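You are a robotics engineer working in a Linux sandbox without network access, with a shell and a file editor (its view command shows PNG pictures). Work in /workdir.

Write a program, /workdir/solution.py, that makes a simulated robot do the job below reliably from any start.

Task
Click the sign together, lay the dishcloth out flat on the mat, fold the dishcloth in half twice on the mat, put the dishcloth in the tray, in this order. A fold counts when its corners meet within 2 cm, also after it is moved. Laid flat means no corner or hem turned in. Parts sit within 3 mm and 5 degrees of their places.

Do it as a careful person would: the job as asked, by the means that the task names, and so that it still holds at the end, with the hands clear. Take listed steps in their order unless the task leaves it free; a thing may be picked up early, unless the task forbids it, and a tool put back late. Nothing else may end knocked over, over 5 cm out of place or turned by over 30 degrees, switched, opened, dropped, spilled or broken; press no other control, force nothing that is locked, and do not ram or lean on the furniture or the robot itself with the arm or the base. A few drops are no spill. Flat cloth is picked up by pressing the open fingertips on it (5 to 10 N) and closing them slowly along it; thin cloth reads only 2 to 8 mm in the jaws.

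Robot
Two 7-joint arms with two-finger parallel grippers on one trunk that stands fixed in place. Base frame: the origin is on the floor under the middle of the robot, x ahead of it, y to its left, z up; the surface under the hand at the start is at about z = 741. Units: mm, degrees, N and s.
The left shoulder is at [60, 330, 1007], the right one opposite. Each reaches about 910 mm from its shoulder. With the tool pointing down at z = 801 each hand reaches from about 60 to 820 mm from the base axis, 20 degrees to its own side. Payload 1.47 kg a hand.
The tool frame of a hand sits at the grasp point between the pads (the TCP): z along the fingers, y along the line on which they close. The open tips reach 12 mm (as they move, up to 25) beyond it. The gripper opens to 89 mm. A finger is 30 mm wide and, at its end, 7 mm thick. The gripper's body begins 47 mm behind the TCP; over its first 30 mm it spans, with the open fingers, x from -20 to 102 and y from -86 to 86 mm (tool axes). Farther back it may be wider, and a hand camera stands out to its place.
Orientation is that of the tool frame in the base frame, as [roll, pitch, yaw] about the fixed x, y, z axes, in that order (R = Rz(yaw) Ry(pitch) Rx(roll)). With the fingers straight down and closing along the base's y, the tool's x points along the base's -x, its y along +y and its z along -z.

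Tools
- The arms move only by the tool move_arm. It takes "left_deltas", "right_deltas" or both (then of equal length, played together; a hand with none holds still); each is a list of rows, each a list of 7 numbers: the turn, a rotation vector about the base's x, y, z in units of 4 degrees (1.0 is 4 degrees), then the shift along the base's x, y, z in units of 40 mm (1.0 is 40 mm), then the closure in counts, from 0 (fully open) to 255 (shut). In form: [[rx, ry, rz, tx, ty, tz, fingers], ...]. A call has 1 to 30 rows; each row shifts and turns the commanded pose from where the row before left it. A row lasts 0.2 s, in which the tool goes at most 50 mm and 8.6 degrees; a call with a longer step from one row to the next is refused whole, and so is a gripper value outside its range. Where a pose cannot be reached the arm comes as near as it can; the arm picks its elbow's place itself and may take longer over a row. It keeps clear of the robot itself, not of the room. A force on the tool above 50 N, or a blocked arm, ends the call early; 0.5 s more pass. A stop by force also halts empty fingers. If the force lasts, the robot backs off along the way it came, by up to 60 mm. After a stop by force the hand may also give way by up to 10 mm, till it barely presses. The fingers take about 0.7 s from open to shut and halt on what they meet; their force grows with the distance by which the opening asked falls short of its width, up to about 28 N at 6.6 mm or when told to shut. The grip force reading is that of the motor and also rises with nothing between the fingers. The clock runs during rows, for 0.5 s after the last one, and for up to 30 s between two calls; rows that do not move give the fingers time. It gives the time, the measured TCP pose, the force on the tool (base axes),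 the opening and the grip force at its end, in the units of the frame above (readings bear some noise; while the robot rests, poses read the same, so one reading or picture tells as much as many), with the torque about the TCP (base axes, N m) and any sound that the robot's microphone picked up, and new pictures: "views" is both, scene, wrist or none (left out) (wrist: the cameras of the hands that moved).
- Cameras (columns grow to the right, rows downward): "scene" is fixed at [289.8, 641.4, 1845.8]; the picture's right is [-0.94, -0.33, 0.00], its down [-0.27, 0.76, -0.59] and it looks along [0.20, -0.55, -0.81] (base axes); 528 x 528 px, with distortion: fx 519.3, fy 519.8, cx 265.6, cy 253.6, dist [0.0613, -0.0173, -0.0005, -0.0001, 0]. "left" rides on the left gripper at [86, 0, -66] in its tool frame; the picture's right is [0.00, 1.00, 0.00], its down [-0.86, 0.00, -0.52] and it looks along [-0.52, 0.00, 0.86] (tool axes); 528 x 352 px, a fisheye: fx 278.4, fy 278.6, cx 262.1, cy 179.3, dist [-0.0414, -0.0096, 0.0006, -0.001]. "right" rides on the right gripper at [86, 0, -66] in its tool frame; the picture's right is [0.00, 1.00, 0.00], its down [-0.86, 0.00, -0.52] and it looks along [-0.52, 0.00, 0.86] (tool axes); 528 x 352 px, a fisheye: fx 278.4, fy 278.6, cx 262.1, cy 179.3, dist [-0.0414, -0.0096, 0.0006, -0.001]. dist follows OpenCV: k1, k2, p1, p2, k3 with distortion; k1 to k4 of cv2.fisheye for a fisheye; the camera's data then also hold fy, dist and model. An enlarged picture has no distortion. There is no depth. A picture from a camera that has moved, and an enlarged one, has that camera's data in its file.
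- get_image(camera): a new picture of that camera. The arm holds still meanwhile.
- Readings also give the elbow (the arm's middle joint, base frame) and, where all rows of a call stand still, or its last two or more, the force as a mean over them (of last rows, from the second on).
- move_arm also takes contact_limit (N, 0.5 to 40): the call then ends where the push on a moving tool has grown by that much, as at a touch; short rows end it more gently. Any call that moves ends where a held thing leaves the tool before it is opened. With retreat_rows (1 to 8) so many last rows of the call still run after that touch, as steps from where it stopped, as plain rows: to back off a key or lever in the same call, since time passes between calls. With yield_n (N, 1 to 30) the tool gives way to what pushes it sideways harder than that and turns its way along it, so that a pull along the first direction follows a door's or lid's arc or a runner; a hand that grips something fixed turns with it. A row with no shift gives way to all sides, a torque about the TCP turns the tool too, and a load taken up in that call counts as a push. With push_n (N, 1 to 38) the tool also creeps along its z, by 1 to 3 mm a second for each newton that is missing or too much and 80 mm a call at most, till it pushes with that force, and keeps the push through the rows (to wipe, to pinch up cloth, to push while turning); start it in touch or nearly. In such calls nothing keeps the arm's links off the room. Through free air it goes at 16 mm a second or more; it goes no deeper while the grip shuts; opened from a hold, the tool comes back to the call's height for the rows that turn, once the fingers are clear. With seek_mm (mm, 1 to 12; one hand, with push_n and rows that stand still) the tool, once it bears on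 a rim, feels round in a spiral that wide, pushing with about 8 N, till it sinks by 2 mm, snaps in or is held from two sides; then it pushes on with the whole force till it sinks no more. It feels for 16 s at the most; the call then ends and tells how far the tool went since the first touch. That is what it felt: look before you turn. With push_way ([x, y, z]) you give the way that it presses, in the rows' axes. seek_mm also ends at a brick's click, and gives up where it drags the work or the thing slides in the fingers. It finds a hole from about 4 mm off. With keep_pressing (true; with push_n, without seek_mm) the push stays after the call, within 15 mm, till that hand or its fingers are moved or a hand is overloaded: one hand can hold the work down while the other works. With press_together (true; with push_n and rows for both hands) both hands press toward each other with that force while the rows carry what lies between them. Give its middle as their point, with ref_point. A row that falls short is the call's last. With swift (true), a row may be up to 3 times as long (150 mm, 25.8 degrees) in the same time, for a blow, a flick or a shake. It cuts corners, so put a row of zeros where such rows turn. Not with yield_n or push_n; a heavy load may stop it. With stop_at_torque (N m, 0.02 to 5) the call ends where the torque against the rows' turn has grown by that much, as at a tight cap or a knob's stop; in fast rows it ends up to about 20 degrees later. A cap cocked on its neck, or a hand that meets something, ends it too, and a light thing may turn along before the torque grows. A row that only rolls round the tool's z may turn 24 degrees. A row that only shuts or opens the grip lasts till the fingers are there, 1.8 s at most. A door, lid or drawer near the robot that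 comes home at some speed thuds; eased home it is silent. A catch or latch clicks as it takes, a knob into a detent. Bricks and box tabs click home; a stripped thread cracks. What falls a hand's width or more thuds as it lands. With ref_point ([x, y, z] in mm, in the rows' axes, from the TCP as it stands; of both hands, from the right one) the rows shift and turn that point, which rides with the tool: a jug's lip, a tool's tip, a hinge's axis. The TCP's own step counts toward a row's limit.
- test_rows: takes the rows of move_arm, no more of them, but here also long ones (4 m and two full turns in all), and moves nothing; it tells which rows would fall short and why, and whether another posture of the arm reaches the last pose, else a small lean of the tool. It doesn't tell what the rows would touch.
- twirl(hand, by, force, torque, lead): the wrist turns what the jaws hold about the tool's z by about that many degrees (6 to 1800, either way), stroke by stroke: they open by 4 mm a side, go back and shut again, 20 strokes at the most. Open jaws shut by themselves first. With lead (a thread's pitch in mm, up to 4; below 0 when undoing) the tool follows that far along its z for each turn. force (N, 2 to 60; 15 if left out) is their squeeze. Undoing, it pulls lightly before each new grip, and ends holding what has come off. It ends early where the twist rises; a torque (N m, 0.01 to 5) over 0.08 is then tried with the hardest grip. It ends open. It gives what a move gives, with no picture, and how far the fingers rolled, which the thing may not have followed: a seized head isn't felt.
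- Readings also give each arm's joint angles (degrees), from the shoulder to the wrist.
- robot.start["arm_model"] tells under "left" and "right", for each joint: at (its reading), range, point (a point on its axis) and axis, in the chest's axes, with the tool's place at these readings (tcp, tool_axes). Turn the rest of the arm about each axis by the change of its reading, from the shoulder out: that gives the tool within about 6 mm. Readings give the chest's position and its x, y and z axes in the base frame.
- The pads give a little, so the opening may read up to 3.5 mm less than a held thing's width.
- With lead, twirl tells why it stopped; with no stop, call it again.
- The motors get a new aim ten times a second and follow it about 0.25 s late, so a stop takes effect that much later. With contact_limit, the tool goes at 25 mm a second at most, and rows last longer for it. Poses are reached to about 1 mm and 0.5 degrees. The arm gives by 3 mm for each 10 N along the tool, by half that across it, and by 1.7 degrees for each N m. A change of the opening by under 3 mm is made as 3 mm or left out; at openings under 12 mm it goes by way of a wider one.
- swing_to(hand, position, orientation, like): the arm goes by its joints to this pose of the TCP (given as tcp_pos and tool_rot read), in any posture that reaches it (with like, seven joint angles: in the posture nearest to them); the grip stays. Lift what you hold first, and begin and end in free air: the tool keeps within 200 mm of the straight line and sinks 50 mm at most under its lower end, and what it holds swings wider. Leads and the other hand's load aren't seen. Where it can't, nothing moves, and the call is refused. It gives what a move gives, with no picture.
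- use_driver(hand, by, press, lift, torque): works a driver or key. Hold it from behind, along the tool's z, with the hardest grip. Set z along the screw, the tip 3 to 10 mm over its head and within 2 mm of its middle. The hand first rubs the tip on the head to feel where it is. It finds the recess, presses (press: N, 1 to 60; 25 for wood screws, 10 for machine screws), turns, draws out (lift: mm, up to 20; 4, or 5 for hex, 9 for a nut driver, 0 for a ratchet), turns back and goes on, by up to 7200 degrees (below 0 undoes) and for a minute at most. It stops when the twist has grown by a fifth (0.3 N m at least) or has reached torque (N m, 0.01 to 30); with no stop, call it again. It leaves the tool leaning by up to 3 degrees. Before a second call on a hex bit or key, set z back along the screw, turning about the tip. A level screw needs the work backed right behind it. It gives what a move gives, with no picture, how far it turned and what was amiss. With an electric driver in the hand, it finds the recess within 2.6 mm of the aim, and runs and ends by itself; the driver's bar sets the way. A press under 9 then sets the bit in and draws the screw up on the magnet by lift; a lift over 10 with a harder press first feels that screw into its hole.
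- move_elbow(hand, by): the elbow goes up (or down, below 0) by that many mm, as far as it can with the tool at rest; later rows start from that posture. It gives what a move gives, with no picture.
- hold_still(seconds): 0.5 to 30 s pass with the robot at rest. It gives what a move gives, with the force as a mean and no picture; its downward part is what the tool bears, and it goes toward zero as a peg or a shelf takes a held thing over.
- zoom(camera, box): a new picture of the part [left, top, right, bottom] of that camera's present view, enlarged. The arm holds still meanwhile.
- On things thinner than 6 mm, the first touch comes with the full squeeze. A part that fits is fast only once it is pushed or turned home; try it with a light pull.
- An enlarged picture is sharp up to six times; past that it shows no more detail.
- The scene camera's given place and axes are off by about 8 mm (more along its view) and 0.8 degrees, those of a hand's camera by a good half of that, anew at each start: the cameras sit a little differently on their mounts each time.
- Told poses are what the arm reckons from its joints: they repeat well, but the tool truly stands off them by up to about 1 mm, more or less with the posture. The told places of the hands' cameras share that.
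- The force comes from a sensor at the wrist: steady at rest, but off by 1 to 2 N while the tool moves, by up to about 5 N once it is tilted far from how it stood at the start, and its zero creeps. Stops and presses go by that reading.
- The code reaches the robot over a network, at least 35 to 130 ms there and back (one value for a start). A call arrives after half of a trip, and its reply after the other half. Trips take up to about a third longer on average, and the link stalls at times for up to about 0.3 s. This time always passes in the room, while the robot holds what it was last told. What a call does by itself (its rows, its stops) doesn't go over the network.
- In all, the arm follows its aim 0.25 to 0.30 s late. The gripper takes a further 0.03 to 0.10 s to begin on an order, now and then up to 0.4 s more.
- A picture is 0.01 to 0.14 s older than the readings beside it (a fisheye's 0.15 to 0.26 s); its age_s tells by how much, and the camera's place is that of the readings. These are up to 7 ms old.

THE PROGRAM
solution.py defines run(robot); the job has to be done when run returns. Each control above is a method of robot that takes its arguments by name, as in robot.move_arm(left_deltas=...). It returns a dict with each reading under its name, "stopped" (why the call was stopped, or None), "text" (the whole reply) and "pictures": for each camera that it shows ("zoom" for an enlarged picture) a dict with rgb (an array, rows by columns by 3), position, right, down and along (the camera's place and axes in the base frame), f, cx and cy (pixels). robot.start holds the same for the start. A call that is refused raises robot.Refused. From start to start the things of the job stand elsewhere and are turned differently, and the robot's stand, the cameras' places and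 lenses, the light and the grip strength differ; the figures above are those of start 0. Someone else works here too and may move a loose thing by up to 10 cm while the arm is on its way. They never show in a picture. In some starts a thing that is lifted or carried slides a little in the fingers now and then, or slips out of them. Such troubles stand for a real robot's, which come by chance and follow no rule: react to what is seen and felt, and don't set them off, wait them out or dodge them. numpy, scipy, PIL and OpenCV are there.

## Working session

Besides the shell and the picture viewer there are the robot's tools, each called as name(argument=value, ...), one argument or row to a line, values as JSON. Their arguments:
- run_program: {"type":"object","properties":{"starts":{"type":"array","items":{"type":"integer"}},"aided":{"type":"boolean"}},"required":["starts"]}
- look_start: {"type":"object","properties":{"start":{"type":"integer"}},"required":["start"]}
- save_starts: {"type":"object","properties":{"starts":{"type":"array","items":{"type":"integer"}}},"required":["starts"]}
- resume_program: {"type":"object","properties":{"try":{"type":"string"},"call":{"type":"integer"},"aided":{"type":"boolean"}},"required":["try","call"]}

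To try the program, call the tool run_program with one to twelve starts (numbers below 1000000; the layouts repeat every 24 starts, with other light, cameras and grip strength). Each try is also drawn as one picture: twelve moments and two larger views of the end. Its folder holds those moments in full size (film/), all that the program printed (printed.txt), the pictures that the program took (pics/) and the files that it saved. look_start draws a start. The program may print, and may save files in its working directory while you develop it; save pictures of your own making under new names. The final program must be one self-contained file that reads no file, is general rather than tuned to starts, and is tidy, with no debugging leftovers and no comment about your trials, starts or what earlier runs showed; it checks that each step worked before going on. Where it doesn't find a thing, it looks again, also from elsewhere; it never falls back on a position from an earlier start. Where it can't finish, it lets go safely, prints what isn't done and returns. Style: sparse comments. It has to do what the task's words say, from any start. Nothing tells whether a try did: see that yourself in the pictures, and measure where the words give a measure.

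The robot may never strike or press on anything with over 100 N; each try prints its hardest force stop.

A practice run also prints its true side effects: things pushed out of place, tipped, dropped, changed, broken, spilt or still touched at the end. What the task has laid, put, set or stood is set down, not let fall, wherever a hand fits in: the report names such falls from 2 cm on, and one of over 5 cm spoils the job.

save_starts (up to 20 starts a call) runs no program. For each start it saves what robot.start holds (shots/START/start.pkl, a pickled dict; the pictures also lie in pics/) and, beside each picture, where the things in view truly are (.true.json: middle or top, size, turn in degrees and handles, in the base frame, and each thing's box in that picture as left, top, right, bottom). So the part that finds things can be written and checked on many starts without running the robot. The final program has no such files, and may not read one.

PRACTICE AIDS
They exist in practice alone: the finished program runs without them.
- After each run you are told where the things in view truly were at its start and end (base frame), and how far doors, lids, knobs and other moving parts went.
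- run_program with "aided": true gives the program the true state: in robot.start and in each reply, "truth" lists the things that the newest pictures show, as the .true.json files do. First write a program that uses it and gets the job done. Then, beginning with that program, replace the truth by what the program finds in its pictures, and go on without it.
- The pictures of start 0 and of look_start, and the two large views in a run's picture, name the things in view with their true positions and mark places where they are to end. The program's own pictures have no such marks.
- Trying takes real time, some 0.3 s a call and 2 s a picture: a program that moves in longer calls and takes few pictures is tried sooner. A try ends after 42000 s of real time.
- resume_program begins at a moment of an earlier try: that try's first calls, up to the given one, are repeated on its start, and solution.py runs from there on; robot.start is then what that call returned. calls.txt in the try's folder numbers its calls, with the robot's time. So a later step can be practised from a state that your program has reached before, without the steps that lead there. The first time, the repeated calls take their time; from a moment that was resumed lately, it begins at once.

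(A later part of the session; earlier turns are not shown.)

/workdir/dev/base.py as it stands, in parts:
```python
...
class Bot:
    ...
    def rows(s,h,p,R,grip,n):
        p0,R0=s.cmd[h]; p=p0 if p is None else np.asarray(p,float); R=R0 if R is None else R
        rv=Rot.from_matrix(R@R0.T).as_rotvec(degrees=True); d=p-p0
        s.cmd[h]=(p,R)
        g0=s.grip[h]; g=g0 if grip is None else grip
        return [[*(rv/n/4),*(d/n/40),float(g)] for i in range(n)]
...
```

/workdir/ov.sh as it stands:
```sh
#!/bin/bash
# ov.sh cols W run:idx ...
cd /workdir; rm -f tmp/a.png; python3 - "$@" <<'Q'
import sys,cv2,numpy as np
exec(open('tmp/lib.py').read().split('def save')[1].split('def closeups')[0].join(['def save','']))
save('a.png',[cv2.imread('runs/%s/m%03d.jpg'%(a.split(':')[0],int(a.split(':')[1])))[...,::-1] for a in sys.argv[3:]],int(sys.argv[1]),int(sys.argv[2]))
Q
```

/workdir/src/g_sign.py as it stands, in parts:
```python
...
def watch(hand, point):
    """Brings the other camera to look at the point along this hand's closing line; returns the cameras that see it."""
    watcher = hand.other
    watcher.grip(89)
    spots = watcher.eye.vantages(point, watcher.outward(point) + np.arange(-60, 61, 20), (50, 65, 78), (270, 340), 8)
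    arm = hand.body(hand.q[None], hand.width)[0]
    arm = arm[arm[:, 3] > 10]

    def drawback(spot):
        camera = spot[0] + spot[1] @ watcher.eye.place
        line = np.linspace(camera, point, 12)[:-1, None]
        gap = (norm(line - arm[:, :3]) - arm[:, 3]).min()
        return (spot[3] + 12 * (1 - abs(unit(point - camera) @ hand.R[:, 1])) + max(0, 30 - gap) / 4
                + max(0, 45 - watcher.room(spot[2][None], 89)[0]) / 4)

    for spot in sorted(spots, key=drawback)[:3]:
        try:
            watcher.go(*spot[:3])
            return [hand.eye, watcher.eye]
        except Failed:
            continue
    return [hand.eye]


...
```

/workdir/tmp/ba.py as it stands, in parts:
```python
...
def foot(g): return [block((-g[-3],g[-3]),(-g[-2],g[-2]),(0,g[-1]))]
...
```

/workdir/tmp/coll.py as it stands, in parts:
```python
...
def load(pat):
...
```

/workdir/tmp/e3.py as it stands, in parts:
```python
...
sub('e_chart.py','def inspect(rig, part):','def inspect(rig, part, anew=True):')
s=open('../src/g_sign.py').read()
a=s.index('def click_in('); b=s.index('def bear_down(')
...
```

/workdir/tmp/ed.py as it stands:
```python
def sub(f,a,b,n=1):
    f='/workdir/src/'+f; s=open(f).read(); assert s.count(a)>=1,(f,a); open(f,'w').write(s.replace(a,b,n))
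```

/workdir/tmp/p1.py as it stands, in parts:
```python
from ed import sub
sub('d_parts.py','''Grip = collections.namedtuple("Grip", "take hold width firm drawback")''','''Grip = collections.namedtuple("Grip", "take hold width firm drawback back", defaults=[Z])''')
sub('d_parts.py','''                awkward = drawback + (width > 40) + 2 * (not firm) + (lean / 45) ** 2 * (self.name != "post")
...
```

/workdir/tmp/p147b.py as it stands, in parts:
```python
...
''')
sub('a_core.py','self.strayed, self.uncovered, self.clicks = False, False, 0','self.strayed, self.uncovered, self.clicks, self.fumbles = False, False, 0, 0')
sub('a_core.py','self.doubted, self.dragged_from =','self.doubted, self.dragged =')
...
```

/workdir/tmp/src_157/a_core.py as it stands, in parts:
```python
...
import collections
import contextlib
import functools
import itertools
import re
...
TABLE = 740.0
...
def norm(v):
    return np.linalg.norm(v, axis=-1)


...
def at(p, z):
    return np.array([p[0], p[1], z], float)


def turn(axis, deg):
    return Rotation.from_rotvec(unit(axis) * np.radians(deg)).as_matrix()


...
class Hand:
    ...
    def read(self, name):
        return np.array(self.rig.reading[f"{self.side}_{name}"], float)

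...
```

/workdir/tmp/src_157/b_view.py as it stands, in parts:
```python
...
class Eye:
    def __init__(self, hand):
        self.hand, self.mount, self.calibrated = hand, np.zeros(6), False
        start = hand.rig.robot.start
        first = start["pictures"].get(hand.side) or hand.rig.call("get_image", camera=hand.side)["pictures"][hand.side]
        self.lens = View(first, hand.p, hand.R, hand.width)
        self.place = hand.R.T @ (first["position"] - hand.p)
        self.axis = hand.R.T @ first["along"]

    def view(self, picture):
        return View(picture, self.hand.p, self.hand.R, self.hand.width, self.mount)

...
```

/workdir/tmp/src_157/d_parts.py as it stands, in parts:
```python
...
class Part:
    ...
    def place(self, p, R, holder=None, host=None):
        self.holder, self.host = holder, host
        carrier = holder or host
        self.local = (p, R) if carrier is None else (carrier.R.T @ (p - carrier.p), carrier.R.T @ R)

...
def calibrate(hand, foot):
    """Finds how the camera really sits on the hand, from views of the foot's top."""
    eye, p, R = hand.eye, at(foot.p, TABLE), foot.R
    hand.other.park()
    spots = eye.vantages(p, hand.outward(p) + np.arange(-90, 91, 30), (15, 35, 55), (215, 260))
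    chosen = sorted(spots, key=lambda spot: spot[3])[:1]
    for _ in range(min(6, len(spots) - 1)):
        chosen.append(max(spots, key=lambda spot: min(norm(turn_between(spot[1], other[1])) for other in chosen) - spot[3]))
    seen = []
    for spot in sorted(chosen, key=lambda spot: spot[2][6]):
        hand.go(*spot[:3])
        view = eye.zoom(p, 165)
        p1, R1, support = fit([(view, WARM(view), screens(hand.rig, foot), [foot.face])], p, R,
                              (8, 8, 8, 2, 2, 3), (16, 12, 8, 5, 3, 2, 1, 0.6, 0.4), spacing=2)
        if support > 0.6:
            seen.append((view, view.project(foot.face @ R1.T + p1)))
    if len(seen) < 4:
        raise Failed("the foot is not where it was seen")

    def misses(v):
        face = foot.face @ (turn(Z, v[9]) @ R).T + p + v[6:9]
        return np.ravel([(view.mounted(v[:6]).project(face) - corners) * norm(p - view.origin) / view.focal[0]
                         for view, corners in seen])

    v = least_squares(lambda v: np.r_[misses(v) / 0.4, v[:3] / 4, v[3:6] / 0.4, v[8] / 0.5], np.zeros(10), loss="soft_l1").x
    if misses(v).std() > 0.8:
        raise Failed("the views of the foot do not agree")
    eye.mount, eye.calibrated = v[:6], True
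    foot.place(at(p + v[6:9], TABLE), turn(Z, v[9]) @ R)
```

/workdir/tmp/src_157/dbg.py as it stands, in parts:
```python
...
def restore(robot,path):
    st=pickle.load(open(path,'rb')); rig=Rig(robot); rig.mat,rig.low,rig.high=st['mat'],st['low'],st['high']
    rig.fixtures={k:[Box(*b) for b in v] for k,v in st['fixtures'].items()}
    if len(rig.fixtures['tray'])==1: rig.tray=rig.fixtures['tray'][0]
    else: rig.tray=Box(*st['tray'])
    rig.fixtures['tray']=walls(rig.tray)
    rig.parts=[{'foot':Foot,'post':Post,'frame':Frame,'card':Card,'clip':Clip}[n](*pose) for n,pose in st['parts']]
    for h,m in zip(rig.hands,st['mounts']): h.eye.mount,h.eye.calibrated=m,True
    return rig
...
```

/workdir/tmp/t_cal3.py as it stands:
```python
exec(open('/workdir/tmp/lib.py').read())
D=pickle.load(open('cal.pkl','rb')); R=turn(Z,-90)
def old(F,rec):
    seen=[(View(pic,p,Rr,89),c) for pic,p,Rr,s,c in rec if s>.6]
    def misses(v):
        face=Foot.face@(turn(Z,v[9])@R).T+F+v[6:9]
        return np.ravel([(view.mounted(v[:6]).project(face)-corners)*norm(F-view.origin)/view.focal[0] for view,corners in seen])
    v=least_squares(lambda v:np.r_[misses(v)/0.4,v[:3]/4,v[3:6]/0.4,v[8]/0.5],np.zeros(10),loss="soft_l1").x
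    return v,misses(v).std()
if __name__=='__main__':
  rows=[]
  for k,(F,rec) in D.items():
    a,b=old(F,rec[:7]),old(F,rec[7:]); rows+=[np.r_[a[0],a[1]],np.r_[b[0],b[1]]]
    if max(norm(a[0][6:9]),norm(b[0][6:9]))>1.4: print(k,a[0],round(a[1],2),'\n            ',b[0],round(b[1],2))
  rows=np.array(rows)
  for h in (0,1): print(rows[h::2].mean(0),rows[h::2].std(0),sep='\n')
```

```bash
cd /workdir; ./ov.sh 4 1600 157_start146:168 157_start146:169 157_start146:175 157_start146:176 157_start146:177 157_start146:178 157_start146:156 157_start146:157; ls tmp/t_cal*; cat tmp/t_cal.py | head -60
```

```text
tmp/t_cal.py
tmp/t_cal2.py
tmp/t_cal3.py
tmp/t_cal4.py
tmp/t_cal5.py
tmp/t_cal6.py
exec(open('/workdir/tmp/lib.py').read())
import sys
def calviews(d):
    fs=sorted(glob.glob(d+'/pics/*_zoom.png')); wides=sorted(glob.glob(d+'/pics/*_left.png')+glob.glob(d+'/pics/*_right.png'))
    num=lambda f:int(f.split('/')[-1].split('_')[0])
    fs=sorted(fs,key=num); W=sorted(map(num,wides)); a=num(fs[0]); b=min(w for w in W if w>a+3)
    return [f for f in fs[1:] if num(f)<b]
def solve(views,p,R,show=None):
    foot=Foot(p,R); seen=[]; sups=[]
    for view in views:
        p1,R1,support=fit([(view,WARM(view),[],[foot.face])],p,R,(8,8,8,2,2,3),(16,12,8,5,3,2,1,0.6,0.4),spacing=2); sups.append(support)
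        if show is not None: show.append(overlay(view,[foot.face@R1.T+p1]))
        if support>0.6: seen.append((view,view.project(foot.face@R1.T+p1)))
    def misses(v):
        face=foot.face@(turn(Z,v[9])@R).T+p+v[6:9]
        return np.ravel([(view.mounted(v[:6]).project(face)-corners)*norm(p-view.origin)/view.focal[0] for view,corners in seen])
    r=least_squares(lambda v:np.r_[misses(v)/0.4,v[:3]/4,v[3:6]/0.4,v[8]/0.5],np.zeros(10),loss="soft_l1"); v=r.x
    m=misses(v).reshape(len(seen),-1)
    C=np.linalg.inv(r.jac.T@r.jac)
    return v,np.round(sups,2),m.std(1).round(2),np.sqrt(np.diag(C))
if __name__=='__main__':
    d='/workdir/runs/'+sys.argv[1]; fs=calviews(d); print(len(fs)); F=np.array(eval(sys.argv[2]),float); ims=[]
    views=[picview(f,np.zeros(6)) for f in fs]
    for grp in (views[:7],views[7:]):
        v,s,m,sd=solve(grp,F,turn(Z,-90),ims); print(v,s,m,sd,sep='\n'); print([ (round(bearing(w.R[:,0])),round(np.degrees(np.arccos(-w.R[2,2]))),round(norm(w.origin-F))) for w in grp])
    save('a.png',ims,5,1500)
```

View /workdir/tmp/a.png

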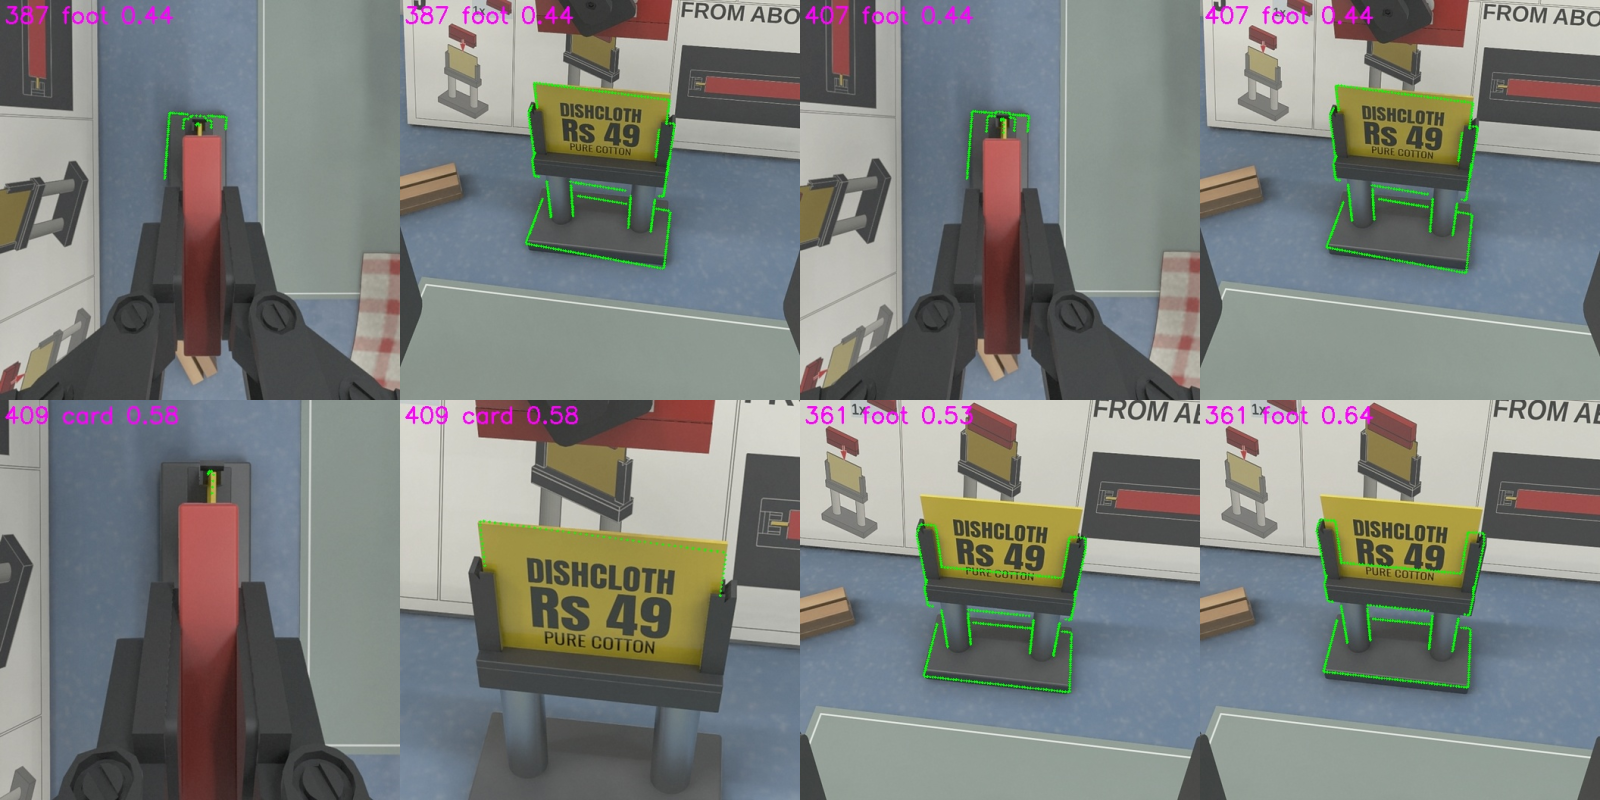

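```bash
cd /workdir/tmp; tail -n 30 t_cal5.py t_cal6.py | cut -c1-260; rm -f a.png; python3 t_cal.py 157_start146 "[715,0,740]"
```

```text
==> t_cal5.py <==
import pickle,numpy as np,itertools
np.set_printoptions(precision=2,suppress=True,linewidth=200)
L=pickle.load(open('cal_lin.pkl','rb'))
def normal(cam,sc,sp,sr,robust,zs=.5):
    v,r0,J,_=cam; y=J@v-r0   # J x = y
    W=[]
    for Jv in J:
        C=sc**2*np.eye(len(Jv))+Jv[:,:6]@np.diag([sp**2]*3+[sr**2]*3)@Jv[:,:6].T; W.append(np.linalg.inv(C))
    P=np.diag(1/np.array([4.5,4.5,4.5,.45,.45,.45,99,99,zs,99])**2); w=np.ones(len(J))
    for it in range(6 if robust else 1):
        A=P+sum(wi*Jv.T@Wv@Jv for wi,Jv,Wv in zip(w,J,W)); b=sum(wi*Jv.T@Wv@yv for wi,Jv,Wv,yv in zip(w,J,W,y)); x=np.linalg.solve(A,b)
        e=np.array([(Jv@x-yv)@Wv@(Jv@x-yv) for Jv,Wv,yv in zip(J,W,y)]); w=1/(1+e/robust) if robust else w
    return x,A,b,e
if __name__=='__main__':
  for sc,sp,sr,rob in [(.4,0,0,0),(.4,0,0,3),(.15,.3,.05,0),(.15,.3,.05,5),(.3,.3,.05,5),(.3,.15,.03,3),(.5,.3,.05,3),(.15,.3,0,5),(.15,0,.08,5),(1,.3,.05,1),(.5,.15,.0,1),(.5,.1,.0,.3)]:
    E=np.array([[normal(c,sc,sp,sr,rob)[0][6:9] for c in cams] for d,cams in L]); E0=E-E.mean(0); n=np.linalg.norm(E0[...,:2],axis=-1).ravel()
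    print(sc,sp,sr,rob,'sd',E0.std((0,1)),'worst',np.sort(n)[-5:],'146R',E[[d[-12:] for d,_ in L].index('147_start146'),1])

==> t_cal6.py <==
exec(open('t_cal5.py').read().split("if __name__")[0])
for name,k in (('147_start146',1),('147_start147',1),('147_start149',0),('146_start80',0),('134_start126',1)):
    cams=next(c for d,c in L if d.endswith(name)); v,r0,J,geo=cams[k]; y=J@v-r0
    print(name,k,v)
    P=np.diag(1/np.array([4.5,4.5,4.5,.45,.45,.45,.01,.01,.01,99])**2)*.16; x0=np.r_[np.zeros(8),(-.37,.58)[k],0]
    A=P+np.einsum('nki,nkj->ij',J,J); x=np.linalg.solve(A,np.einsum('nki,nk->i',J,y)+P@x0); print('  fixed',x)
    for Jv,yv,r,(o,ax) in zip(J,y,r0,geo):
        e=(Jv@x-yv).reshape(-1,2); r=r.reshape(-1,2)
        print('   cam',o.round(),'down',ax[1].round(2),'free',r.mean(0),(r-r.mean(0)).std().round(2),'fixed',e.mean(0),(e-e.mean(0)).std().round(2))
14
[ 0.02 -1.57  2.37  0.17  0.22  0.19 -0.19 -0.13 -0.44  0.01]
[0.98 0.95 0.92 0.98 0.91 1.   1.  ]
[0.23 0.07 0.11 0.16 0.13 0.16 0.07]
[0.35 0.39 0.22 0.14 0.09 0.25 0.07 0.07 0.14 0.28]
[(-87, 55, 257), (-87, 15, 214), (-27, 15, 258), (-27, 55, 214), (33, 15, 212), (3, 35, 258), (33, 55, 260)]
[-6.93 -0.35  4.92  0.44  0.79 -0.32  2.55  0.35  1.11  0.01]
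[0.98 1.   0.99 0.93 1.   0.91 0.99]
[0.17 0.45 0.17 0.15 0.65 0.26 0.32]
[0.41 0.45 0.28 0.17 0.12 0.33 0.08 0.08 0.2  0.35]
[(87, 55, 254), (57, 35, 254), (87, 15, 209), (27, 15, 208), (27, 55, 209), (-33, 15, 209), (-33, 55, 254)]
```

View /workdir/tmp/a.png

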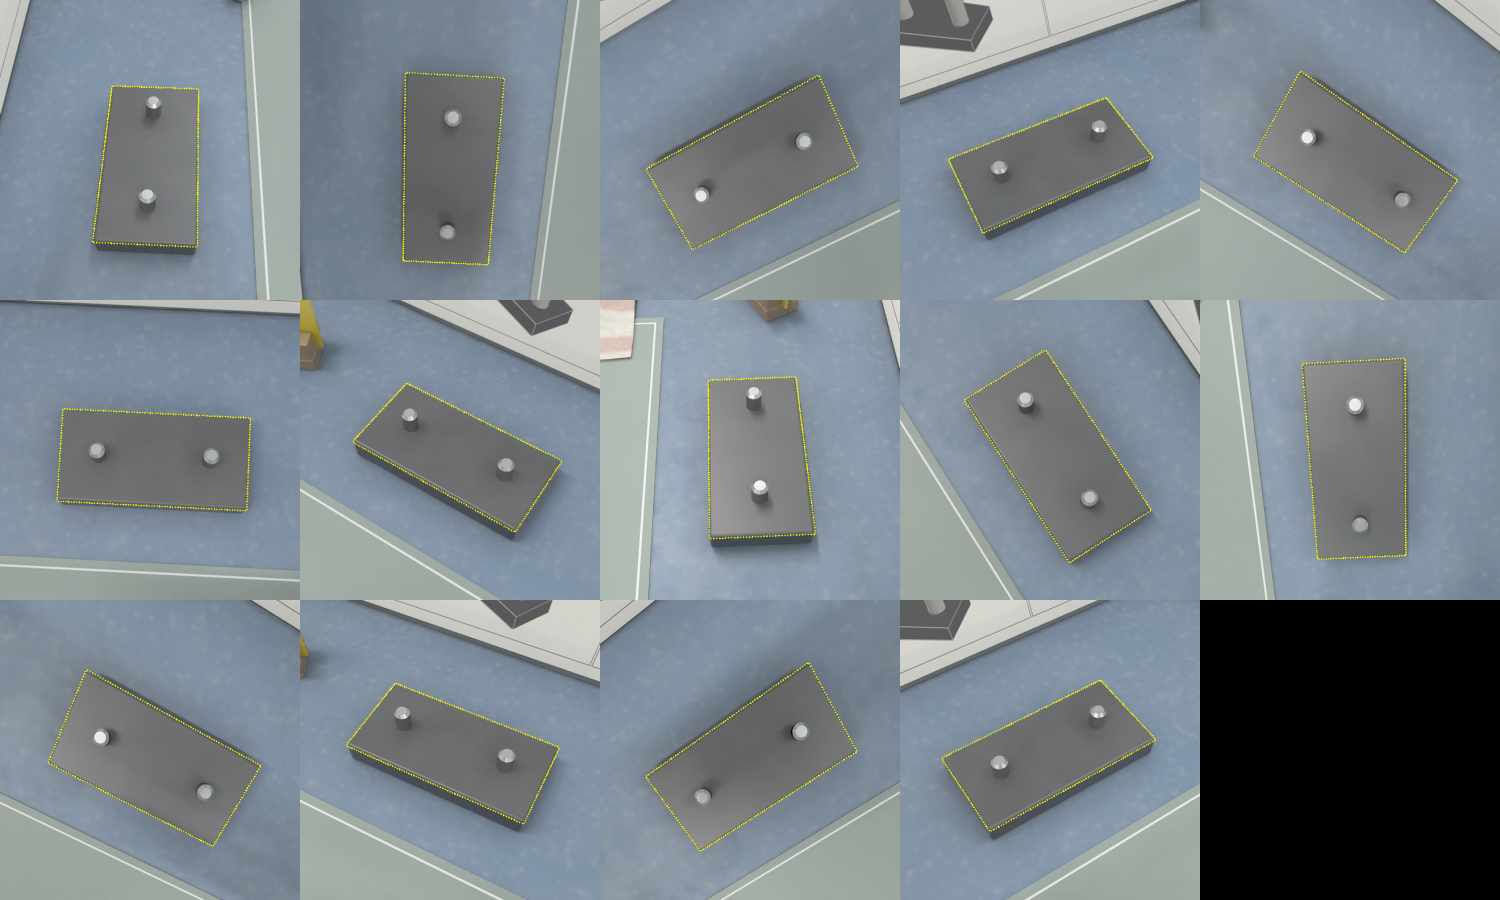

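```bash
cd /workdir/tmp; python3 t_cal6.py | head -9; python3 t_cal5.py | head -3; cat t_cal4.py | cut -c1-250
```

```text
147_start146 1 [-7.45 -0.31  4.74  0.5   0.88 -0.43  2.22  0.36  1.11  0.15]
  fixed [-11.25  -0.55   4.35   1.02   1.46  -1.81   0.06   0.02   0.58   1.59]
   cam [  -8. -153.  202.] down [-0.04 -0.91 -0.42] free [ 0.22 -0.02] 0.15 fixed [-1.28 -0.56] 0.37
   cam [-41. -63. 242.] down [-0.54 -0.84 -0.08] free [-0.86 -0.31] 0.28 fixed [-1.85  0.06] 0.3
   cam [  1.   9. 208.] down [-0.04 -0.96  0.26] free [-0.02  0.07] 0.18 fixed [-1.78 -1.22] 0.37
   cam [  8.   4. 209.] down [-0.86 -0.45  0.26] free [ 0.03 -0.09] 0.15 fixed [-0.05  0.33] 0.2
   cam [-113.  -57.  166.] down [-0.8  -0.42 -0.42] free [0.67 1.21] 0.61 fixed [0.64 1.44] 0.39
   cam [  9.  -6. 210.] down [-0.81  0.52  0.27] free [-0.06  0.11] 0.21 fixed [ 2.11 -0.03] 0.32
   cam [-128.   84.  202.] down [-0.76  0.49 -0.42] free [ 0.01 -0.24] 0.3 fixed [2.21 0.14] 0.48
0.4 0 0 0 sd [0.56 0.56 0.37] worst [1.58 1.81 2.05 2.12 2.21] 146R [2.25 0.39 1.47]
0.4 0 0 3 sd [0.58 0.56 0.27] worst [1.51 1.86 2.03 2.18 2.25] 146R [2.21 0.31 0.32]
0.15 0.3 0.05 0 sd [0.53 0.52 0.22] worst [1.47 1.48 1.72 2.08 2.11] 146R [2.11 0.1  0.68]
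exec(open('/workdir/tmp/t_cal3.py').read().split("if __name__")[0])
for k in ('155_start146','155_start148','155_start157'):
  F,rec=D[k]; rec=rec[7:]
  print(k)
  for i in range(7): v,s=old(F,rec[:i]+rec[i+1:]); print(i,v,round(s,2),round(bearing(rec[i][2][:,0])),round(np.degrees(np.arccos(-rec[i][2][2,2]))))
```

```bash
cd /workdir/tmp; cat > t_cal7.py <<'P'
import pickle,numpy as np,re
np.set_printoptions(precision=1,suppress=True,linewidth=200)
L=pickle.load(open('cal_lin.pkl','rb')); rows=[]
for d,cams in L:
    if not re.search('(147|155|134|13\d|12\d)_start',d): continue
    try: T=open(d+'/log.txt').read().split('\n')
    except OSError: continue
    e=cams[1][0][6:9]-cams[0][0][6:9]; S=[]; hand=None
    for i,l in enumerate(T):
        if 'PLAN' in l: hand=l.split()[3]; kind=l.split()[2]
        m=re.search(r'meas m\d+ foot sup ([\d.]+)',l)
        if m and hand and i and re.search('meas m\d+ (post|frame|card|clip) ',T[i-1]) and T[i-1].split()[0]!=l.split()[0]: S.append((hand[0],float(m[1])))
    if len(S)<3: continue
    def mis(w): # watcher w: 1 right
        z=cams[w][0][8]; return (e[0]*(1 if w else -1))*.42+z*.9
    for h,w in (('l',1),('r',0)):
        s=[x[1] for x in S if x[0]==h]
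        if s: rows.append((round(mis(w),1),round(np.mean(s),2),len(s),d[-12:],h,e.round(1).tolist()))
rows.sort()
for r in rows[:10]+rows[-12:]: print(r)
A=np.array([r[:3] for r in rows]); 
for a,b in ((-9,-1),(-1,-.5),(-.5,0),(0,.5),(.5,1),(1,1.5),(1.5,9)):
    k=(A[:,0]>a)&(A[:,0]<=b); print(a,b,k.sum(),A[k,1].mean().round(2) if k.any() else '')
P
python3 t_cal7.py
```

```text
(np.float64(-1.3), np.float64(0.69), 3, '147_start146', 'r', [2.4, 0.4, 1.4])
(np.float64(-1.2), np.float64(0.62), 4, '134_start123', 'r', [0.8, -1.2, 1.7])
(np.float64(-1.2), np.float64(0.81), 1, '134_start126', 'r', [-0.7, 1.2, 2.6])
(np.float64(-1.1), np.float64(0.69), 3, '134_start127', 'r', [0.9, 0.3, 1.6])
(np.float64(-0.7), np.float64(0.55), 1, '147_start145', 'r', [0.7, 1.1, 0.6])
(np.float64(-0.7), np.float64(0.72), 2, '134_start131', 'r', [0.5, 1.0, 0.9])
(np.float64(-0.6), np.float64(0.78), 4, '147_start153', 'r', [0.4, 0.5, 0.9])
(np.float64(-0.4), np.float64(0.68), 4, '134_start129', 'r', [0.3, -0.2, 1.0])
(np.float64(-0.4), np.float64(0.78), 2, '147_start152', 'r', [0.6, -1.0, 1.2])
(np.float64(-0.4), np.float64(0.8), 2, '147_start155', 'r', [0.1, 0.5, 1.0])
(np.float64(0.5), np.float64(0.74), 3, '134_start131', 'l', [0.5, 1.0, 0.9])
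(np.float64(0.5), np.float64(0.76), 1, '147_start148', 'l', [-0.9, -0.8, 1.2])
(np.float64(0.6), np.float64(0.63), 1, '147_start153', 'l', [0.4, 0.5, 0.9])
(np.float64(0.6), np.float64(0.64), 4, '134_start126', 'l', [-0.7, 1.2, 2.6])
(np.float64(0.6), np.float64(0.68), 3, '147_start155', 'l', [0.1, 0.5, 1.0])
(np.float64(0.7), np.float64(0.66), 2, '134_start125', 'l', [0.2, 0.7, 1.0])
(np.float64(0.7), np.float64(0.72), 3, '147_start154', 'l', [0.9, 0.1, 0.3])
(np.float64(0.8), np.float64(0.61), 1, '134_start129', 'l', [0.3, -0.2, 1.0])
(np.float64(0.8), np.float64(0.73), 3, '134_start130', 'l', [0.2, 0.7, 1.1])
(np.float64(1.0), np.float64(0.63), 1, '134_start123', 'l', [0.8, -1.2, 1.7])
(np.float64(1.2), np.float64(0.58), 3, '147_start152', 'l', [0.6, -1.0, 1.2])
(np.float64(2.0), np.float64(0.45), 7, '147_start146', 'l', [2.4, 0.4, 1.4])
-9 -1 4 0.7
-1 -0.5 3 0.68
-0.5 0 15 0.74
0 0.5 11 0.74
0.5 1 8 0.66
1 1.5 1 0.58
1.5 9 1 0.45/workdir/tmp/t_cal7.py:5: SyntaxWarning: invalid escape sequence '\d'
  if not re.search('(147|155|134|13\d|12\d)_start',d): continue
/workdir/tmp/t_cal7.py:12: SyntaxWarning: invalid escape sequence '\d'
  if m and hand and i and re.search('meas m\d+ (post|frame|card|clip) ',T[i-1]) and T[i-1].split()[0]!=l.split()[0]: S.append((hand[0],float(m[1])))
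```

```bash
cd /workdir/tmp; cat > e4.py <<'P'
from ed import sub
sub('a_core.py','import contextlib\n','import contextlib\nimport copy\n')
sub('b_view.py','''        self.hand, self.mount, self.calibrated = hand, np.zeros(6), False
''','''        self.hand, self.mount, self.landmark = hand, np.zeros(6), None
''')
sub('b_view.py','''    def view(self, picture):
''','''    calibrated = property(lambda self: self.landmark is not None)

    def agreeing_with(self, other):
        """A copy that, as long as the hand rests, places things near the landmark where the other arm does."""
        twin, gap = copy.copy(self), at(other.landmark, TABLE) - self.landmark
        twin.mount = self.mount + np.r_[self.hand.R.T @ gap * (norm(gap) < 5), 0, 0, 0]
        return twin

    def view(self, picture):
''')
sub('d_parts.py','''    eye.mount, eye.calibrated = v[:6], True
    foot.place(at(p + v[6:9], TABLE), turn(Z, v[9]) @ R)''','''    eye.mount, eye.landmark = v[:6], p + v[6:9]
    foot.place(at(eye.landmark, TABLE), turn(Z, v[9]) @ R)''')
sub('g_sign.py','return [hand.eye, watcher.eye]','return [hand.eye, watcher.eye.agreeing_with(hand.eye)]')
sub('dbg.py','h.eye.mount,h.eye.calibrated=m,True','h.eye.mount,h.eye.landmark=m,at(rig.parts[0].p,TABLE)')
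P
python3 e4.py; cd ..; grep -n calibrated src/*.py dev/e69.py dev/e74.py; cut -c1-170 runs/157_start164/log.txt | grep -B6 -A8 "foot has been" | grep -v "sup 0.[0-2]"; cat dev/e74.py
```

```text
src/b_view.py:53:    calibrated = property(lambda self: self.landmark is not None)
src/e_chart.py:459:                if not hand.eye.calibrated:
src/e_chart.py:463:        if all(hand.eye.calibrated for hand in rig.hands):
#209   meas m45 post sup 0.56 [664.2  20.1 834.3] d [-0.4 -0.4 -0.7] [-3.3  5.5 -0. ]
#209   meas m47 post sup 0.52 [662.6  19.2 824.5] d [-2.  -1.3 -2.6] [ 0.5 -0.9  0. ]
#209   meas m49 post sup 0.53 [663.4  19.8 838.2] d [0.1 0.1 2.3] [ 1.7 -2.8  0. ]
#209   meas m51 post sup 0.40 [663.6  20.  829.8] d [0.4 0.3 1.9] [ 1.6 -2.7  0. ]
#209   meas m53 post sup 0.31 [663.3  19.7 819.9] d [0. 0. 0.] [0. 0. 0.]
#211   meas m55 foot sup 0.46 [663.9  49.3 752.6] d [-0.1 -2.7 -0.1] [-0.  -0.  -2.5]
#211 FAILED the foot has been moved < sight_in click_in mount build_sign do_sign
#222 near cloth foot 160.0 False
#222  rec m60 foot True [0.8  0.78 0.8 ] [664.  51. 752.]
#232   meas m60 post sup 0.77 [664.9  18.8 838.9] d [ 0.3 -0.1 -0.4] [-0.  0.  0.]
#232   meas m62 post sup 0.57 [664.9  18.8 834.8] d [ 0.3 -0.2  3.4] [-0.  -0.1  0. ]
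#232   meas m64 post sup 0.37 [664.9  18.7 822.8] d [ 0.3 -0.2 -0.6] [ 0.1 -0.3  0. ]
#232   meas m66 post sup 0.76 [664.9  18.8 839. ] d [-0.2 -0.4 -4. ] [-5.1  8.6 -0. ]
#232   meas m68 post sup 0.58 [663.1  17.9 835.7] d [-2.  -1.3  0.7] [-2.4  4.1 -0. ]
#232   meas m70 post sup 0.50 [663.1  18.  824.8] d [-2.  -1.2 -2.2] [-0.4  0.6  0. ]
CAP=1500; _click=click_in; DROPPED=set(); QUIET=True
NAMES={'post':'sign post','frame':'card frame','clip':'header clip','card':'offer card'}
def tt(rig,name):
    rig.call('get_image',camera='scene'); return [(fmt(t['centre']),t['yaw'],t['tilt']) for t in truth(rig,NAMES[name],False) or []]
def click_in(hand,foot,host,seat):
    part=hand.held; rig=hand.rig
    rng=np.random.default_rng(int(abs(foot.p[0]*1000+len(DROPPED))))
    if part.name not in DROPPED and (part.name!='post' or rng.random()<.4):
        DROPPED.add(part.name)
        p,R=tool_for(hand,compose(host.pose,seat)); hand.other.park(); mode=rng.choice(3,p=(.15,.4,.45))
        off=np.array([rng.uniform(-80,40),rng.choice((-1,1))*rng.uniform(40,140),50]) if mode==0 else np.array([*rng.normal(size=2)*(2 if mode==1 else 8),50])
        if mode==0: R=turn(Z,rng.uniform(-25,25))@turn(Y,-12)@R
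        with contextlib.suppress(Failed): hand.go(p+Z*60,R); hand.move(p+off)
        hand.grip(45); hand.play([(None,None,None)]*4); hand.play(hand.line(hand.aim_p+Z*45)); hand.grip(0)
        m='#%d DROP %s mode %d %s foot %s'%(len(LOG),part.name,mode,tt(rig,part.name),fmt(foot.p[:2])); print(m); dbg2(m)
        still_held(hand)
    _click(hand,foot,host,seat)
_hunt=hunt
def hunt(rig,kind,views):
    n=len(rig.parts); _hunt(rig,kind,views); print('#%d hunt'%len(LOG),kind.__name__,[fmt(q.centre) for q in rig.parts[n:]],tt(rig,kind.__name__.lower()))
_ex=examine
def examine(rig,kind,*a):
    q=_ex(rig,kind,*a); print('#%d ex'%len(LOG),q and (fmt(q.centre),round(np.degrees(np.arccos(q.R[2,2]))))); return q
_ho=hand_over
def hand_over(*a): print('#%d handover'%len(LOG)); _ho(*a)
_wo=way_out
def way_out(rig,part,spot): print('#%d drag'%len(LOG),part.name); return _wo(rig,part,spot)
def run(robot):
    global QUIET
    rig=Rig(robot); survey(rig)
    try: build_sign(rig); print('SIGN OK',len(LOG))
    except (Failed,Hopeless) as why: print('STOPPED',why,len(LOG))
    withdraw(rig)
```

```bash
cd /workdir && ls && cat mk.sh fin.sh && wc -l src/*.py
```

```text
dev
fin.sh
lastz.sh
lastz2.sh
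lg.sh
mk.sh
ms.sh
ov.sh
pics
pk.sh
runs
shots
solution.py
src
start0
states
tmp
#!/bin/bash
cd /workdir; cat src/[a-z]_*.py src/dbg.py dev/$1.py > solution.py
#!/bin/bash
# final build: src without dbg lines, CFG inlined
cd /workdir; python3 - <<'P'
import glob,re
s=''.join(open(f).read() for f in sorted(glob.glob('src/[a-z]_*.py')))
s=''.join(l for l in s.splitlines(True) if not l.rstrip().endswith('#dbg'))
CFG=eval(re.search(r"CFG=(dict\(.*\))",open('src/dbg.py').read())[1])
s=re.sub(r"CFG\['(\w+)'\]",lambda m:repr(CFG[m[1]]),s)
open('solution.py','w').write(s)
P
python3 -m pyflakes solution.py 2>/dev/null; grep -nE "dbg|CFG|report\(" solution.py
   417 src/a_core.py
    89 src/b_view.py
   124 src/c_fit.py
   259 src/d_parts.py
   149 src/dbg.py
   472 src/e_chart.py
   160 src/f_plan.py
   460 src/g_sign.py
   261 src/h_cloth.py
   222 src/i_fold.py
    91 src/j_main.py
  2704 total
```

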